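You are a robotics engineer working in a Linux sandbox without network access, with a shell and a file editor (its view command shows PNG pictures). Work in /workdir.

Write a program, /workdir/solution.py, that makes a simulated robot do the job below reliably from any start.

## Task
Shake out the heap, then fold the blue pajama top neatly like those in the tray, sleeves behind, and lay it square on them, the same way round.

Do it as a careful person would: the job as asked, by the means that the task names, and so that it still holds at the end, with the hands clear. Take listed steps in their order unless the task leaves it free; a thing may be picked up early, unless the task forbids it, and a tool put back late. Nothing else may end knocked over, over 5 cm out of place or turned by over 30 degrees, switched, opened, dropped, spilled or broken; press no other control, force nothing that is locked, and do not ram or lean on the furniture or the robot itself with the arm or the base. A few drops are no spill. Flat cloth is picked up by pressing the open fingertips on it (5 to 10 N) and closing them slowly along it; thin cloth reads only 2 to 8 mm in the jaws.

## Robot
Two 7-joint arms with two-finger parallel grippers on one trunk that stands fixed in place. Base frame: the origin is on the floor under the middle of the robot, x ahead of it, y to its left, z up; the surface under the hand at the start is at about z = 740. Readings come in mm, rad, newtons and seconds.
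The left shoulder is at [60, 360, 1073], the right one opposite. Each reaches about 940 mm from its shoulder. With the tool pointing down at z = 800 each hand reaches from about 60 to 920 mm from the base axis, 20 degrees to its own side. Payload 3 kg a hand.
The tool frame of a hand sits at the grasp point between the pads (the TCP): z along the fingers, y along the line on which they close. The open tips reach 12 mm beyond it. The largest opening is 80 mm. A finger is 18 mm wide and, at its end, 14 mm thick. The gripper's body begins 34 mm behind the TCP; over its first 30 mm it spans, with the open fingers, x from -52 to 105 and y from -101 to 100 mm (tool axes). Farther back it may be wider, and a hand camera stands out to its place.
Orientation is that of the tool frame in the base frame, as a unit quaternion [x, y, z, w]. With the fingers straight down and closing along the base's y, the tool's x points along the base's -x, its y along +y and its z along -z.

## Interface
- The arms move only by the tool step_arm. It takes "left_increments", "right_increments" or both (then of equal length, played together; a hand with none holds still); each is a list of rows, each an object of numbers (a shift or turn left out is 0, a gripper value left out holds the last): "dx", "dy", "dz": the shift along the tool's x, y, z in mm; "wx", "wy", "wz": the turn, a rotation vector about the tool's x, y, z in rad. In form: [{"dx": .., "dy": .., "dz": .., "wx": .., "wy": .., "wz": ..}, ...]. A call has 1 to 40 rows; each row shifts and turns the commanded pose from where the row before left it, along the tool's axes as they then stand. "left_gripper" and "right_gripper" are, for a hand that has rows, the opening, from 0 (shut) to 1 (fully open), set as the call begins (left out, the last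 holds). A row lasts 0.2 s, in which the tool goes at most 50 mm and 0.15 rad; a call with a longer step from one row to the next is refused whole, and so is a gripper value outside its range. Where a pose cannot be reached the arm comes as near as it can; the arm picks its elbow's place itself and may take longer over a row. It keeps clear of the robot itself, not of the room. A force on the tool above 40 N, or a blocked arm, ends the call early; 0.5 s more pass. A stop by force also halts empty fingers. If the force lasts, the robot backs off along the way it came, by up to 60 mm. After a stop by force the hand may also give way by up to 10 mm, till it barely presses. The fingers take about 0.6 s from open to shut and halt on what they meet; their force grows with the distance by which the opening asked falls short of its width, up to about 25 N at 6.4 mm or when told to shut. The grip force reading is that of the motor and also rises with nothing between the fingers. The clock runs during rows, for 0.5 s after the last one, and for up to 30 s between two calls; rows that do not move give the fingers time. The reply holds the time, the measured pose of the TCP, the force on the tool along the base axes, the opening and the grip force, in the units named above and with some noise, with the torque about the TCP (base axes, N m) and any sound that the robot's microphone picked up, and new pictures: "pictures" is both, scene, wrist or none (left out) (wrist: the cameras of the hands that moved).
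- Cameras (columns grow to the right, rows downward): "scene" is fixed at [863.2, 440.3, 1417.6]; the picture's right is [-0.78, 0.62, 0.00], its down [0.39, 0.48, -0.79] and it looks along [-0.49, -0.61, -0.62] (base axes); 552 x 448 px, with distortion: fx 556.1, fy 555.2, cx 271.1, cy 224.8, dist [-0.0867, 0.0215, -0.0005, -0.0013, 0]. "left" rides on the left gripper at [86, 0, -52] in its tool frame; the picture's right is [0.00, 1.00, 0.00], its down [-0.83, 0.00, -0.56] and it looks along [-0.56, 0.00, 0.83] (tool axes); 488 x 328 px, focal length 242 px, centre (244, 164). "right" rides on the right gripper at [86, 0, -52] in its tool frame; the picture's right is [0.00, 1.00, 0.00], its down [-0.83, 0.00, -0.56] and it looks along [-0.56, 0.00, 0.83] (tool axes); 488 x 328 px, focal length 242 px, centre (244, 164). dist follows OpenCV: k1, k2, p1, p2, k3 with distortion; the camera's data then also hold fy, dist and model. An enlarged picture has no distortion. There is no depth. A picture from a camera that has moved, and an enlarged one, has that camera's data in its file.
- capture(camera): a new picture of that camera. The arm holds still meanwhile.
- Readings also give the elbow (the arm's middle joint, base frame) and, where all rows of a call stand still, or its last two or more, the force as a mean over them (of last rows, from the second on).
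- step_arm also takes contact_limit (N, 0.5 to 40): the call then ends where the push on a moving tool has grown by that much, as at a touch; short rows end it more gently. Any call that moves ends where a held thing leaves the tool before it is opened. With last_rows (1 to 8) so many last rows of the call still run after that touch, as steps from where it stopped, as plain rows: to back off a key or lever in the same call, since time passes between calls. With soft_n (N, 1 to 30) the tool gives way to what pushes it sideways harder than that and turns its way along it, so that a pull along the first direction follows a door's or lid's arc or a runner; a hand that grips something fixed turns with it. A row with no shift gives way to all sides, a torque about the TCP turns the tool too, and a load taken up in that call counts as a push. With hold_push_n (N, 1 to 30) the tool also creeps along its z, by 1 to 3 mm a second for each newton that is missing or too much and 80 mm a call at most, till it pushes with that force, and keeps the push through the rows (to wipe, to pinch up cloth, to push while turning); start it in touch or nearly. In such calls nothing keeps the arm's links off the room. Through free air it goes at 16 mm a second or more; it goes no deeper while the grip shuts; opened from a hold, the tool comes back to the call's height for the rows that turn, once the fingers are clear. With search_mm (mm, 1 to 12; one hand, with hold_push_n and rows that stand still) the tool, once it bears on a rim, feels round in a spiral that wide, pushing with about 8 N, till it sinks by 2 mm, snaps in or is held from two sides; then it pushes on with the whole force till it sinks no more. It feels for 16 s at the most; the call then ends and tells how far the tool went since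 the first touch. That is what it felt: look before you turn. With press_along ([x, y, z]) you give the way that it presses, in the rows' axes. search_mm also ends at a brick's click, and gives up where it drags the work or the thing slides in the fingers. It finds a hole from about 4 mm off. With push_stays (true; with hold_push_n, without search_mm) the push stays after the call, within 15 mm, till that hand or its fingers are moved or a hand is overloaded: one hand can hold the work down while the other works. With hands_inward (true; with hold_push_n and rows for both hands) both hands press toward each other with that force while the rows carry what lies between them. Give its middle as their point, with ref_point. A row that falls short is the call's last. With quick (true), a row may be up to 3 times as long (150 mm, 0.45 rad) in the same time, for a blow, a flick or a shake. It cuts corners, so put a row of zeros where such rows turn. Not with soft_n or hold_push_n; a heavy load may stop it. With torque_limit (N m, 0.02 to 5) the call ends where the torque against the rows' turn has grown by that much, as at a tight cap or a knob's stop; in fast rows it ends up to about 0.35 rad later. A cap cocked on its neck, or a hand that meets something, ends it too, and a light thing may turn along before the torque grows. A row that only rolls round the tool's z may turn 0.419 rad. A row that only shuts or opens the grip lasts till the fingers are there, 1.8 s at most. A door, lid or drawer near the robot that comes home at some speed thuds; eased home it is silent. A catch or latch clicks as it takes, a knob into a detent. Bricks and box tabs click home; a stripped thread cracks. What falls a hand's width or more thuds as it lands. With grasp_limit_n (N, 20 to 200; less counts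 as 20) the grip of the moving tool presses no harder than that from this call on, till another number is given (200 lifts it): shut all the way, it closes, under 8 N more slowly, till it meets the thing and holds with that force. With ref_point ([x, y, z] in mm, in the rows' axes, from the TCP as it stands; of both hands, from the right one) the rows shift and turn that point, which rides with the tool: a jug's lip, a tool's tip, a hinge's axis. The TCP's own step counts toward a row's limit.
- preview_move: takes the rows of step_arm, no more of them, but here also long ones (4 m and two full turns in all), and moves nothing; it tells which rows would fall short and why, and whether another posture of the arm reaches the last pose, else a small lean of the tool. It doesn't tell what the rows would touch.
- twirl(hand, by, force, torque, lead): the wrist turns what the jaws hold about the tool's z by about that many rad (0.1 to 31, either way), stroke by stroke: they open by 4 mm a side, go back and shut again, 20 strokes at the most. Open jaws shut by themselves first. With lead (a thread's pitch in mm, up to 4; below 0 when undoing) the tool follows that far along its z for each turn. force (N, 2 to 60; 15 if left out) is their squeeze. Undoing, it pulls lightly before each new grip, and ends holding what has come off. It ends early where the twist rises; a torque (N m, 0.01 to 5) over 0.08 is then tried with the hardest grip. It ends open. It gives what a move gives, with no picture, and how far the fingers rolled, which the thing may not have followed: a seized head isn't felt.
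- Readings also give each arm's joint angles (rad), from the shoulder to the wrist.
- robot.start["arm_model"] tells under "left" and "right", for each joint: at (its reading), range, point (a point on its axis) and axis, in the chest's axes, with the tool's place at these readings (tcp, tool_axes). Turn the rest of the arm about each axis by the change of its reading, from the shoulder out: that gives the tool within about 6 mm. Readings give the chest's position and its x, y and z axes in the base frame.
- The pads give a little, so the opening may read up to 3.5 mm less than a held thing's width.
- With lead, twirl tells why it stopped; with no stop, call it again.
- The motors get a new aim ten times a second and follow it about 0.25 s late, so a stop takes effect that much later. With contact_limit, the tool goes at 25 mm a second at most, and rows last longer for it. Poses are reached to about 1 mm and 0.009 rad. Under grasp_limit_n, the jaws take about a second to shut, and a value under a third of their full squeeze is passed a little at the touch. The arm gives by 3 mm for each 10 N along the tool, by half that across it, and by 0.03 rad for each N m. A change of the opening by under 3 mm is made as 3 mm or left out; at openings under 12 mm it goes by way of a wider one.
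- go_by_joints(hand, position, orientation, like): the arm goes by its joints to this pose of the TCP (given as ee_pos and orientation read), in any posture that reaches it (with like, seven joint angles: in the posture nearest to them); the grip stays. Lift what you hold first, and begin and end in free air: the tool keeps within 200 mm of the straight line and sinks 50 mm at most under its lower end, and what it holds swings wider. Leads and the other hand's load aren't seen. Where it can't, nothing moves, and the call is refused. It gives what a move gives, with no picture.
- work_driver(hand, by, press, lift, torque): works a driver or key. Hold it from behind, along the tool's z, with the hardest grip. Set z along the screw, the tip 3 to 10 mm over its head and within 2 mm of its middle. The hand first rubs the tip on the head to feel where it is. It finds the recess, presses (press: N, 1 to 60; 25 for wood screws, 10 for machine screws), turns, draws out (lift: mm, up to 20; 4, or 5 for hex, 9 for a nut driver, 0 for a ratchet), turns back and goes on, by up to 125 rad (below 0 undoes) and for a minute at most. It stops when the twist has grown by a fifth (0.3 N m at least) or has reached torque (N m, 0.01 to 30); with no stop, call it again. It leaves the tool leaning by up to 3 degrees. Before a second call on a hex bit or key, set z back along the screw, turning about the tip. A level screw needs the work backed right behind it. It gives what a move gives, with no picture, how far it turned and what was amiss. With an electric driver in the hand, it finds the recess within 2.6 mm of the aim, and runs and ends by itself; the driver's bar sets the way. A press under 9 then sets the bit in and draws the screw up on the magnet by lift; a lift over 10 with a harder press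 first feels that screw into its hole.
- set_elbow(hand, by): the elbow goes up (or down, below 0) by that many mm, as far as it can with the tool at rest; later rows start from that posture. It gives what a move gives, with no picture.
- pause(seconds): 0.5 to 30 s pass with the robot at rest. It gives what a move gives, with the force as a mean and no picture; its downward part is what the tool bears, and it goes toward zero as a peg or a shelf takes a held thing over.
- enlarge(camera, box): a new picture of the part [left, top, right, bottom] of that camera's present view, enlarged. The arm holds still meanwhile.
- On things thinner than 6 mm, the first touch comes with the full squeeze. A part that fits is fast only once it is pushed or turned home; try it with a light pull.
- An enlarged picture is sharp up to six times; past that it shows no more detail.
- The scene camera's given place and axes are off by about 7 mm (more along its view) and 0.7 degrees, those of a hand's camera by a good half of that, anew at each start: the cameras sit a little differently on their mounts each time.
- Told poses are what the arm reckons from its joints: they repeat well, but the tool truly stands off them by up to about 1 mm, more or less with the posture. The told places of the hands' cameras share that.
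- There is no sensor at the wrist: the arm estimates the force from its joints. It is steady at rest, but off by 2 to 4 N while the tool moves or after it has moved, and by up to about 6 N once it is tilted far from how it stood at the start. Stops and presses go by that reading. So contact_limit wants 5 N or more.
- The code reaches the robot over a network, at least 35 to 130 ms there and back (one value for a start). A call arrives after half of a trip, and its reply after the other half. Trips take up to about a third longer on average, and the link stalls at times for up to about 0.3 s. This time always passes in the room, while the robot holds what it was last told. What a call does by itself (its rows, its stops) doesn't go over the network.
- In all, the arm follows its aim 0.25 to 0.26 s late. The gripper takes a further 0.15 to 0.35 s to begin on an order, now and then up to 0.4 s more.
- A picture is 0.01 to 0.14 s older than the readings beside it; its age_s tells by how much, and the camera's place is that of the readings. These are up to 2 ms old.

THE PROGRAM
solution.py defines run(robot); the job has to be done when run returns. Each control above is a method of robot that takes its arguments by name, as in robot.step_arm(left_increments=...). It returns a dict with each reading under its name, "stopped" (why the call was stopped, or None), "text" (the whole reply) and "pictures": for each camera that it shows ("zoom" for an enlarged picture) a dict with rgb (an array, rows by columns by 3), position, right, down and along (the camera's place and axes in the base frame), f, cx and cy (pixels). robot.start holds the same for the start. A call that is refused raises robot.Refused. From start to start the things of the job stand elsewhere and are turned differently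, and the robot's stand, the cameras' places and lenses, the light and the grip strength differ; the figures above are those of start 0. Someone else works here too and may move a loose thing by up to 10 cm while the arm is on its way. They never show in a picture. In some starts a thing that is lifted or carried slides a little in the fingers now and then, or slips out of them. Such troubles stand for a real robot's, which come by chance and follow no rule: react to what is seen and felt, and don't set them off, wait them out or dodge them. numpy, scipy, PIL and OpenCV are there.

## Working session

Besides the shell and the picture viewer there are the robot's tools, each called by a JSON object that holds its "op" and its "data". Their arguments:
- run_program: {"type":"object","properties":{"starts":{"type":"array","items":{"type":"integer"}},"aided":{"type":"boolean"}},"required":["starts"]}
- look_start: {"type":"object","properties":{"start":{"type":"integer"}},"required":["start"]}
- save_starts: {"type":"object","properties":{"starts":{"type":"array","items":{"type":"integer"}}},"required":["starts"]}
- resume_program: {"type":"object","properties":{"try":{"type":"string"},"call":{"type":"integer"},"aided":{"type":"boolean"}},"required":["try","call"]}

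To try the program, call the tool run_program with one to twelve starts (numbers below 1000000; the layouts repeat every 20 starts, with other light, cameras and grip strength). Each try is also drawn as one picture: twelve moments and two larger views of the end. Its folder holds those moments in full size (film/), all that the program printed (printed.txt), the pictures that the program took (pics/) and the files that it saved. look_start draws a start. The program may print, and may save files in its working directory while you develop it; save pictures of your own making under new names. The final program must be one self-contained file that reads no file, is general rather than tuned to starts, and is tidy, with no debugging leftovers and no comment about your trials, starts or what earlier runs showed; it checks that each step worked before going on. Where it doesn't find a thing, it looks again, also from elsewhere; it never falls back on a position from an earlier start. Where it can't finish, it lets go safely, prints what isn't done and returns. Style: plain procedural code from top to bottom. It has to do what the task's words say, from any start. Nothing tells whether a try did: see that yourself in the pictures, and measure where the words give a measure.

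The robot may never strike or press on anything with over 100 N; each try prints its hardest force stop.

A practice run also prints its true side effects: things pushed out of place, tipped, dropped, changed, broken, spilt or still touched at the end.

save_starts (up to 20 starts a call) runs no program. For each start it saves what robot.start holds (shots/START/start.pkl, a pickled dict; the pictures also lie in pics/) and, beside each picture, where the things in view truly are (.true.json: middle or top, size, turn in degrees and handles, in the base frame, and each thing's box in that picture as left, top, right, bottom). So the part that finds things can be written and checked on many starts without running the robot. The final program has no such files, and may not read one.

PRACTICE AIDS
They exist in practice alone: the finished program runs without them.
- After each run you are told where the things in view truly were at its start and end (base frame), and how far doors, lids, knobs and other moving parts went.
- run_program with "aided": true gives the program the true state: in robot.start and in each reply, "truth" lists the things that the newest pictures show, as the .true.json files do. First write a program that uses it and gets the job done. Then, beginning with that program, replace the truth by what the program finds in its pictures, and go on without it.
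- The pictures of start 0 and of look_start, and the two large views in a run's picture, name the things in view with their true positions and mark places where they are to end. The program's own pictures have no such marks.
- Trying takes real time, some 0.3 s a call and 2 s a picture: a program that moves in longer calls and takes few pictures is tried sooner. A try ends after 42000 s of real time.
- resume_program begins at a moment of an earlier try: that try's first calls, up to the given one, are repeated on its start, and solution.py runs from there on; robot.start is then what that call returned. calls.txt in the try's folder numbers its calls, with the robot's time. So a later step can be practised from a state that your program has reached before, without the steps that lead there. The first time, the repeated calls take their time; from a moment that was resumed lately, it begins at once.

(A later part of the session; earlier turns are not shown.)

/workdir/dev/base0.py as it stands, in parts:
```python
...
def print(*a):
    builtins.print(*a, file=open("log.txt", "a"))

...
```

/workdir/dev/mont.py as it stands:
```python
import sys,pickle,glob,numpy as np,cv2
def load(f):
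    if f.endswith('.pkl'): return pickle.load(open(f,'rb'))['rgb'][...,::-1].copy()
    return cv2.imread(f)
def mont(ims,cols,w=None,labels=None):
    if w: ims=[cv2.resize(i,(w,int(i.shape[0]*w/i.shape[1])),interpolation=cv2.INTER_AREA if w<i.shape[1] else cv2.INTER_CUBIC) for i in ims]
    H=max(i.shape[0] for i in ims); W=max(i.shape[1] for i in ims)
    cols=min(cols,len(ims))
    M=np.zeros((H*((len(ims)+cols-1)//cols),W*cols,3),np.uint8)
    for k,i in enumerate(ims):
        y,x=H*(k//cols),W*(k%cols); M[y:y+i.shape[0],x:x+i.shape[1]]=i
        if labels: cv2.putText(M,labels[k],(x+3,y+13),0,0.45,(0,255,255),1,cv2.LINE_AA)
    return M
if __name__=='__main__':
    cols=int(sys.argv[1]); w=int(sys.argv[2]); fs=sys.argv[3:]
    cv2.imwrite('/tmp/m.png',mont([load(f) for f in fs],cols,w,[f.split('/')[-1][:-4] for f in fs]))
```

```bash
mkdir -p /workdir/src; cd /workdir/src; cat > a_head.py <<'EOF'
"""Shake out the blue pajama top, fold it and lay it on the pile in the tray.

Lengths are in mm and angles in degrees. A hand's pose is [x, y, z, yaw, lean_x, lean_y]:
at yaw 0 the fingers close along the base's y, and the lean tells which way they point.
A garment's frame is (origin, heading): u runs from the collar to the hem, v across.
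"""
import cv2
import numpy as np
from scipy import ndimage, optimize
from scipy.spatial.transform import Rotation

HANDS = ("left", "right")
SIDE = {"left": 1, "right": -1}
SHOULDER = {hand: np.array([60.0, 360.0 * SIDE[hand], 1073.0]) for hand in HANDS}
FINGERS_DOWN = np.diag([-1.0, 1.0, -1.0])
TABLE_Z = 740.0

# Balls (x, y, z, radius in the tool frame) that cover a gripper, its camera and the wrist.
HAND_BALLS = np.array([[0, -70, -62, 38], [0, 70, -62, 38], [-8, 0, -65, 46], [86, 0, -52, 28],
                       [0, 0, -135, 68], [0, 0, -205, 58], [0, 0, -255, 52]], float)

# The map of the table as seen from above.
CELL = 2.0
MAP_X = np.arange(120.0, 1100.0, CELL)
MAP_Y = np.arange(-800.0, 700.0, CELL)
MAP_XY = np.stack(np.meshgrid(MAP_X, MAP_Y, indexing="ij"), -1)

# The cut of the top: half of its outline (u, v) when it lies flat.
LENGTH = 378.0
HALF_WIDTH = 157.0
OUTLINE = {
    "yoke": [(16, 0), (12, 30), (0, 53), (40, 128)],
    "sleeve": [(40, 128), (100, 240), (178, 200), (165, HALF_WIDTH)],
    "side": [(185, HALF_WIDTH), (LENGTH, HALF_WIDTH)],
    "hem": [(LENGTH, HALF_WIDTH), (LENGTH, 0)],
}

# The robot's latest readings.
NOW = {}


# ---------------------------------------------------------------- geometry

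def unit(angle):
    return np.array([np.cos(np.radians(angle)), np.sin(np.radians(angle))])


def heading(vector):
    return float(np.degrees(np.arctan2(vector[1], vector[0])))


def wrap(angle, period=360.0):
    return (angle + period / 2) % period - period / 2


def to_base(frame, uv):
    return frame[0] + np.asarray(uv, float) @ np.array([unit(frame[1]), unit(frame[1] + 90)])


def to_frame(frame, xy):
    return (np.asarray(xy, float) - frame[0]) @ np.array([unit(frame[1]), unit(frame[1] + 90)]).T


def along_line(corners, spacing=6.0):
    """Evenly spaced points on a polyline."""
    corners = np.asarray(corners, float)
    run_length = np.r_[0, np.cumsum(np.linalg.norm(np.diff(corners, axis=0), axis=1))]
    at = np.arange(spacing / 2, run_length[-1], spacing)
    return np.stack([np.interp(at, run_length, corners[:, i]) for i in (0, 1)], -1)

EOF
cat > c_see.py <<'EOF'

# ---------------------------------------------------------------- seeing

def project(picture, points):
    ray = np.asarray(points, float) - picture["position"]
    depth = np.maximum(ray @ picture["along"], 1.0)
    return np.stack([picture["cx"] + picture["f"] * (ray @ picture["right"]) / depth,
                     picture["cy"] + picture["f"] * (ray @ picture["down"]) / depth], -1)


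def top_view(picture, z):
    """A hand camera's picture drawn on the map at height z, and where on the map it has a free view."""
    pixels = project(picture, np.dstack([MAP_XY, np.full(MAP_XY.shape[:2], z)])).astype(np.float32)
    column, row = pixels[..., 0], pixels[..., 1]
    rows, columns = picture["rgb"].shape[:2]
    seen = (column > 1) & (column < columns - 2) & (row > 1) & (row < rows - 2)
    seen &= (row - picture["cy"]) / picture["f"] < 0.25  # the fingers fill the picture's foot
    rgb = cv2.remap(cv2.GaussianBlur(picture["rgb"], (0, 0), 0.7), column, row, cv2.INTER_LINEAR)
    return rgb.astype(np.float32), seen


def is_blue(rgb):
    return (rgb[..., 2] > 1.13 * rgb[..., 0] + 2) & (rgb[..., 1] > 1.04 * rgb[..., 0])


def is_red(rgb):
    return (rgb[..., 0] > 1.65 * rgb[..., 1]) & (rgb[..., 2] > 0.62 * rgb[..., 1]) & (rgb[..., 0] > 75)


def largest_patch(mask):
    labels, count = ndimage.label(ndimage.binary_opening(mask))
    if count == 0:
        return np.zeros_like(mask)
    return ndimage.binary_fill_holes(labels == 1 + np.argmax(np.bincount(labels.ravel())[1:]))


def area(mask):
    return float(mask.sum()) * CELL ** 2


def border(mask):
    """The outline of a patch on the map, as points in order."""
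    contours, _ = cv2.findContours(mask.astype(np.uint8), cv2.RETR_EXTERNAL, cv2.CHAIN_APPROX_NONE)
    cells = max(contours, key=len)[:, 0]
    return MAP_XY[cells[:, 1], cells[:, 0]]


def sample(image, xy):
    cells = (np.asarray(xy, float).reshape(-1, 2) - MAP_XY[0, 0]) / CELL
    return ndimage.map_coordinates(np.asarray(image, np.float32), cells.T, order=1, mode="nearest")


def map_cloth(pictures, z):
    """The blue top on the map, with its yellow chest print; None if the pictures don't show it."""
    covered = np.ones(MAP_XY.shape[:2], bool)
    in_view = np.zeros_like(covered)
    printed = np.zeros_like(covered)
    for picture in pictures:
        rgb, seen = top_view(picture, z)
        blue = is_blue(rgb) & seen
        if blue.any() and (seen & ~blue).any():
            table = np.median(rgb[ndimage.binary_dilation(blue, iterations=20) & seen & ~blue], axis=0)
            tint = rgb / table
            enclosed = cv2.morphologyEx(blue.astype(np.uint8), cv2.MORPH_CLOSE, np.ones((41, 41))) > 0
            yellow = ndimage.binary_opening((tint[..., 2] < 0.72 * tint[..., 1]) & (tint[..., 1] > 0.85) & enclosed)
            printed |= yellow
            blue |= ndimage.binary_dilation(yellow, iterations=2) & enclosed
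        covered &= blue | ~seen
        in_view |= seen
    mask = largest_patch(ndimage.binary_closing(covered & in_view, iterations=2))
    if area(mask) < 4000:
        return None
    depth = ndimage.distance_transform_edt(mask) - ndimage.distance_transform_edt(~mask)
    return {"mask": mask, "depth": (depth * CELL).astype(np.float32), "border": border(mask),
            "middle": MAP_XY[mask].mean(0), "print": printed & mask,
            "whole": bool(in_view[ndimage.binary_dilation(mask, iterations=3)].all())}


def fit_cut(cloth):
    """The frame in which the top's cut agrees best with the cloth's outline."""
    half = np.vstack([along_line(part) for part in OUTLINE.values()])
    points = np.vstack([half, half[::-1] * [1, -1]])
    step, reach = 3 * CELL, 48
    near_edge = np.exp(-0.5 * (cloth["depth"][::3, ::3] / 8) ** 2)
    near_edge = np.pad(near_edge, reach).astype(np.float32)
    inside = np.pad(cloth["mask"][::3, ::3], reach).astype(np.float32)
    centre = np.array([LENGTH / 2, 0])
    best = (-1.0, None)
    for angle in range(0, 360, 3):
        cells = np.round(to_base((0, angle), points - centre) / step).astype(np.int32) + reach
        line = np.zeros((2 * reach + 1,) * 2, np.float32)
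        np.add.at(line, (cells[:, 0], cells[:, 1]), 1 / len(cells))
        shape = cv2.fillPoly(np.zeros_like(line), [cells[:, ::-1].copy()], 1 / float(inside.sum()))
        score = cv2.matchTemplate(near_edge, line, cv2.TM_CCORR) + cv2.matchTemplate(inside, shape, cv2.TM_CCORR)
        if score.max() > best[0]:
            i, j = np.unravel_index(score.argmax(), score.shape)
            best = (score.max(), [*MAP_XY[3 * i, 3 * j], angle])
    fit = optimize.least_squares(lambda p: sample(cloth["depth"], to_base((p[:2], p[2]), points - centre)),
                                 best[1], loss="arctan", f_scale=8.0, diff_step=None, jac=lambda p: np.stack(
                                     [sample(cloth["depth"], to_base(((p + d)[:2], (p + d)[2]), points - centre))
                                      - sample(cloth["depth"], to_base(((p - d)[:2], (p - d)[2]), points - centre))
                                      for d in 0.5 * np.eye(3)], -1).astype(float)).x
    return to_base((fit[:2], fit[2]), -centre), wrap(fit[2])


def agreement(cloth, frame, part, sides=(1, -1), within=12.0):
    """The share of a part of the cut's outline that the cloth's edge follows."""
    points = np.vstack([along_line(OUTLINE[part]) * [1, side] for side in sides])
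    return float(np.mean(np.abs(sample(cloth["depth"], to_base(frame, points))) < within))


def map_pile(pictures):
    """The top garment of the pile, from two views: its frame, length, width and height; or None."""
    rays = []
    for picture in pictures:
        rgb, seen = top_view(picture, TABLE_Z)
        patch = largest_patch(is_red(rgb) & seen)
        if area(patch) < 15000 or not seen[ndimage.binary_dilation(patch, iterations=2)].all():
            return None
        foot = MAP_XY[patch].mean(0)
        rays.append((foot, (picture["position"][:2] - foot) / (picture["position"][2] - TABLE_Z)))
    slant = rays[0][1] - rays[1][1]
    z = TABLE_Z + float(np.clip((rays[1][0] - rays[0][0]) @ slant / (slant @ slant), 10, 150))
    rgb, seen = top_view(pictures[-1], z)
    patch = largest_patch(is_red(rgb) & seen)
    middle, _, angle = cv2.minAreaRect(border(patch).astype(np.float32))
    frames = [(np.array(middle), angle + turn) for turn in (0, 90, 180, 270)]
    pile = measure_packet(patch, max(frames, key=lambda frame: neck_depth(patch, frame))[1])
    pile["z"] = z
    return pile


def neck_depth(mask, frame):
    """How far the middle of the patch's low-u end lies behind the two collar tips."""
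    u, v = to_frame(frame, MAP_XY[mask]).T
    return u[np.abs(v) < 15].min() - max(u[v > 25].min(), u[v < -25].min())


def measure_packet(mask, angle):
    """The rectangle of a folded garment whose u runs roughly along angle, and what sticks out of it."""
    points = MAP_XY[mask]
    frame = (points.mean(0), angle)
    for _ in range(3):
        u, v = to_frame(frame, points).T
        at = np.linspace(u.min() + 0.22 * np.ptp(u), u.max() - 0.1 * np.ptp(u), 21)
        edges = np.array([[v[np.abs(u - a) < 2].min(), v[np.abs(u - a) < 2].max()] for a in at])
        slope = np.median((edges[10:] - edges[:-10]).mean(1)) / (at[10] - at[0])
        frame = (frame[0], frame[1] + np.degrees(np.arctan(slope)))
    low, high = np.median(edges, axis=0)
    frame = (to_base(frame, [u.min(), (low + high) / 2]), wrap(frame[1]))
    u, v = to_frame(frame, points).T
    ends = [u[np.abs(v - a) < 2].max() for a in np.linspace(-0.4, 0.4, 17) * (high - low)]
    length = float(np.median(ends))
    return {"frame": frame, "length": length, "width": float(high - low),
            "excess": float(max(np.abs(v).max() - (high - low) / 2, u.max() - length)),
            "fill": area(mask) / (length * (high - low))}


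def near_table_edge(picture, from_x):
    """The x of the first straight edge that runs across the table between from_x and the robot."""
    rgb, seen = top_view(picture, TABLE_Z)
    shade = np.log(rgb + 10)
    change = np.abs(shade[4:] - shade[:-4]).max(-1)
    usable = seen[4:] & seen[:-4] & (np.abs(MAP_Y - picture["position"][1] - 150) < 300)
    for i in range(int((from_x - MAP_X[0]) / CELL), 0, -1):
        if usable[i].sum() < 50 or np.percentile(change[i][usable[i]], 35) > 0.13:
            return float(MAP_X[i])
    return float(MAP_X[0])

EOF
cat > ../dev/vis.py <<'EOF'
import sys,pickle,glob,time; sys.path.insert(0,'/workdir/dev')
from mont import mont
for f in sorted(glob.glob('/workdir/src/[a-y]_*.py')): exec(open(f).read())
def L(f): return pickle.load(open(f,'rb'))
def px(xy): return np.round((np.asarray(xy)-MAP_XY[0,0])/CELL)[...,::-1].astype(np.int32)
def draw(pics,cloth=None,frame=None,z=745,pts=(),size=150,rects=(),mid=None):
    M=np.zeros((*MAP_XY.shape[:2],3),np.uint8)
    for p in pics[::-1]:
        rgb,seen=top_view(p,z); M[seen]=np.clip(rgb[seen][:,::-1]*1.2,0,255)
    if cloth is not None and frame is not None and 0: cv2.polylines(M,[px(cloth['border'])],True,(255,255,255),1)
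    if frame is not None:
        for part in OUTLINE.values():
            for s in (1,-1): cv2.polylines(M,[px(to_base(frame,np.array(part)*[1,s]))],False,(0,0,255),1)
    for r in rects:
        cv2.polylines(M,[px(to_base(r['frame'],np.array([[0,-.5],[0,.5],[1,.5],[1,-.5]])*[r['length'],r['width']]))],True,(0,255,0),1)
    for p in pts: cv2.circle(M,tuple(map(int,px(p[:2]))),3,(0,255,255),1)
    c=px(mid if mid is not None else (cloth['border'].min(0)+cloth['border'].max(0))/2); M=np.pad(M,((size,size),(size,size),(0,0)))
    return M[c[1]:c[1]+2*size,c[0]:c[0]+2*size]
EOF
cd ../runs; cat > /tmp/t.py <<'EOF'
exec(open('/workdir/dev/vis.py').read())
ims=[]
for g in ['003_start0/leftz','005_start0/a?z','005_start0/b?z','006_start0/c?z','007_start12/a?z','007_start2/a?z','007_start8/b?z','007_start14/b?z']:
    pics=[L(f) for f in sorted(glob.glob(g+'.pkl'))]
    t=time.time(); c=map_cloth(pics,745); t1=time.time(); F=fit_cut(c)
    print(g,round(t1-t,2),round(time.time()-t1,2),area(c['mask']),area(c['print']),c['whole'],np.round(F[0]),round(F[1]),{p:round(agreement(c,F,p),2) for p in OUTLINE})
    ims.append(draw(pics,c,F,pts=c['border'][::25]))
p=L('003_start0/rightz.pkl'); rgb,seen=top_view(p,783); m=largest_patch(is_red(rgb)&seen); r=measure_packet(m,-150); print(r)
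print([neck_depth(m,(MAP_XY[m].mean(0),-150+a)) for a in (0,90,180,270)], near_table_edge(L('003_start0/right0.pkl'),400))
ims.append(draw([p],z=783,rects=[r],mid=[400,-380]))
cv2.imwrite('/tmp/m.png',mont(ims,5))
EOF
python3 /tmp/t.py
```

```text
003_start0/leftz 0.09 0.21 29160.0 0.0 True [578. 161.] -140 {'yoke': 0.23, 'sleeve': 0.43, 'side': 0.05, 'hem': 0.0}
005_start0/a?z 0.09 0.23 82232.0 0.0 False [324.  28.] 8 {'yoke': 0.0, 'sleeve': 0.21, 'side': 0.92, 'hem': 0.67}
005_start0/b?z 0.08 0.22 96696.0 0.0 False [398. -14.] 12 {'yoke': 0.9, 'sleeve': 0.6, 'side': 0.69, 'hem': 0.0}
006_start0/c?z 0.08 0.2 118928.0 0.0 True [328.  61.] -1 {'yoke': 1.0, 'sleeve': 0.42, 'side': 0.97, 'hem': 0.62}
007_start12/a?z 0.08 0.2 86804.0 396.0 True [317. 124.] -14 {'yoke': 0.0, 'sleeve': 0.17, 'side': 0.97, 'hem': 0.96}
007_start2/a?z 0.08 0.21 90848.0 236.0 True [313.  13.] 15 {'yoke': 0.0, 'sleeve': 0.22, 'side': 1.0, 'hem': 1.0}
007_start8/b?z 0.08 0.21 89912.0 136.0 False [ 477. -172.] 76 {'yoke': 0.0, 'sleeve': 0.29, 'side': 0.64, 'hem': 0.94}
007_start14/b?z 0.09 0.21 94436.0 0.0 False [ 461. -152.] 72 {'yoke': 0.0, 'sleeve': 0.4, 'side': 0.91, 'hem': 0.98}
{'frame': (array([ 491.68947848, -320.97639524]), np.float64(-149.96671956401735)), 'length': 215.9467319227209, 'width': 173.76921311223563, 'excess': 2.326662361181306, 'fill': np.float64(0.9539267533947867)}
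[np.float64(8.908965343808674), np.float64(-1.392304845413264), np.float64(-1.411542731880104), np.float64(-1.6794919243112219)] 176.0
```

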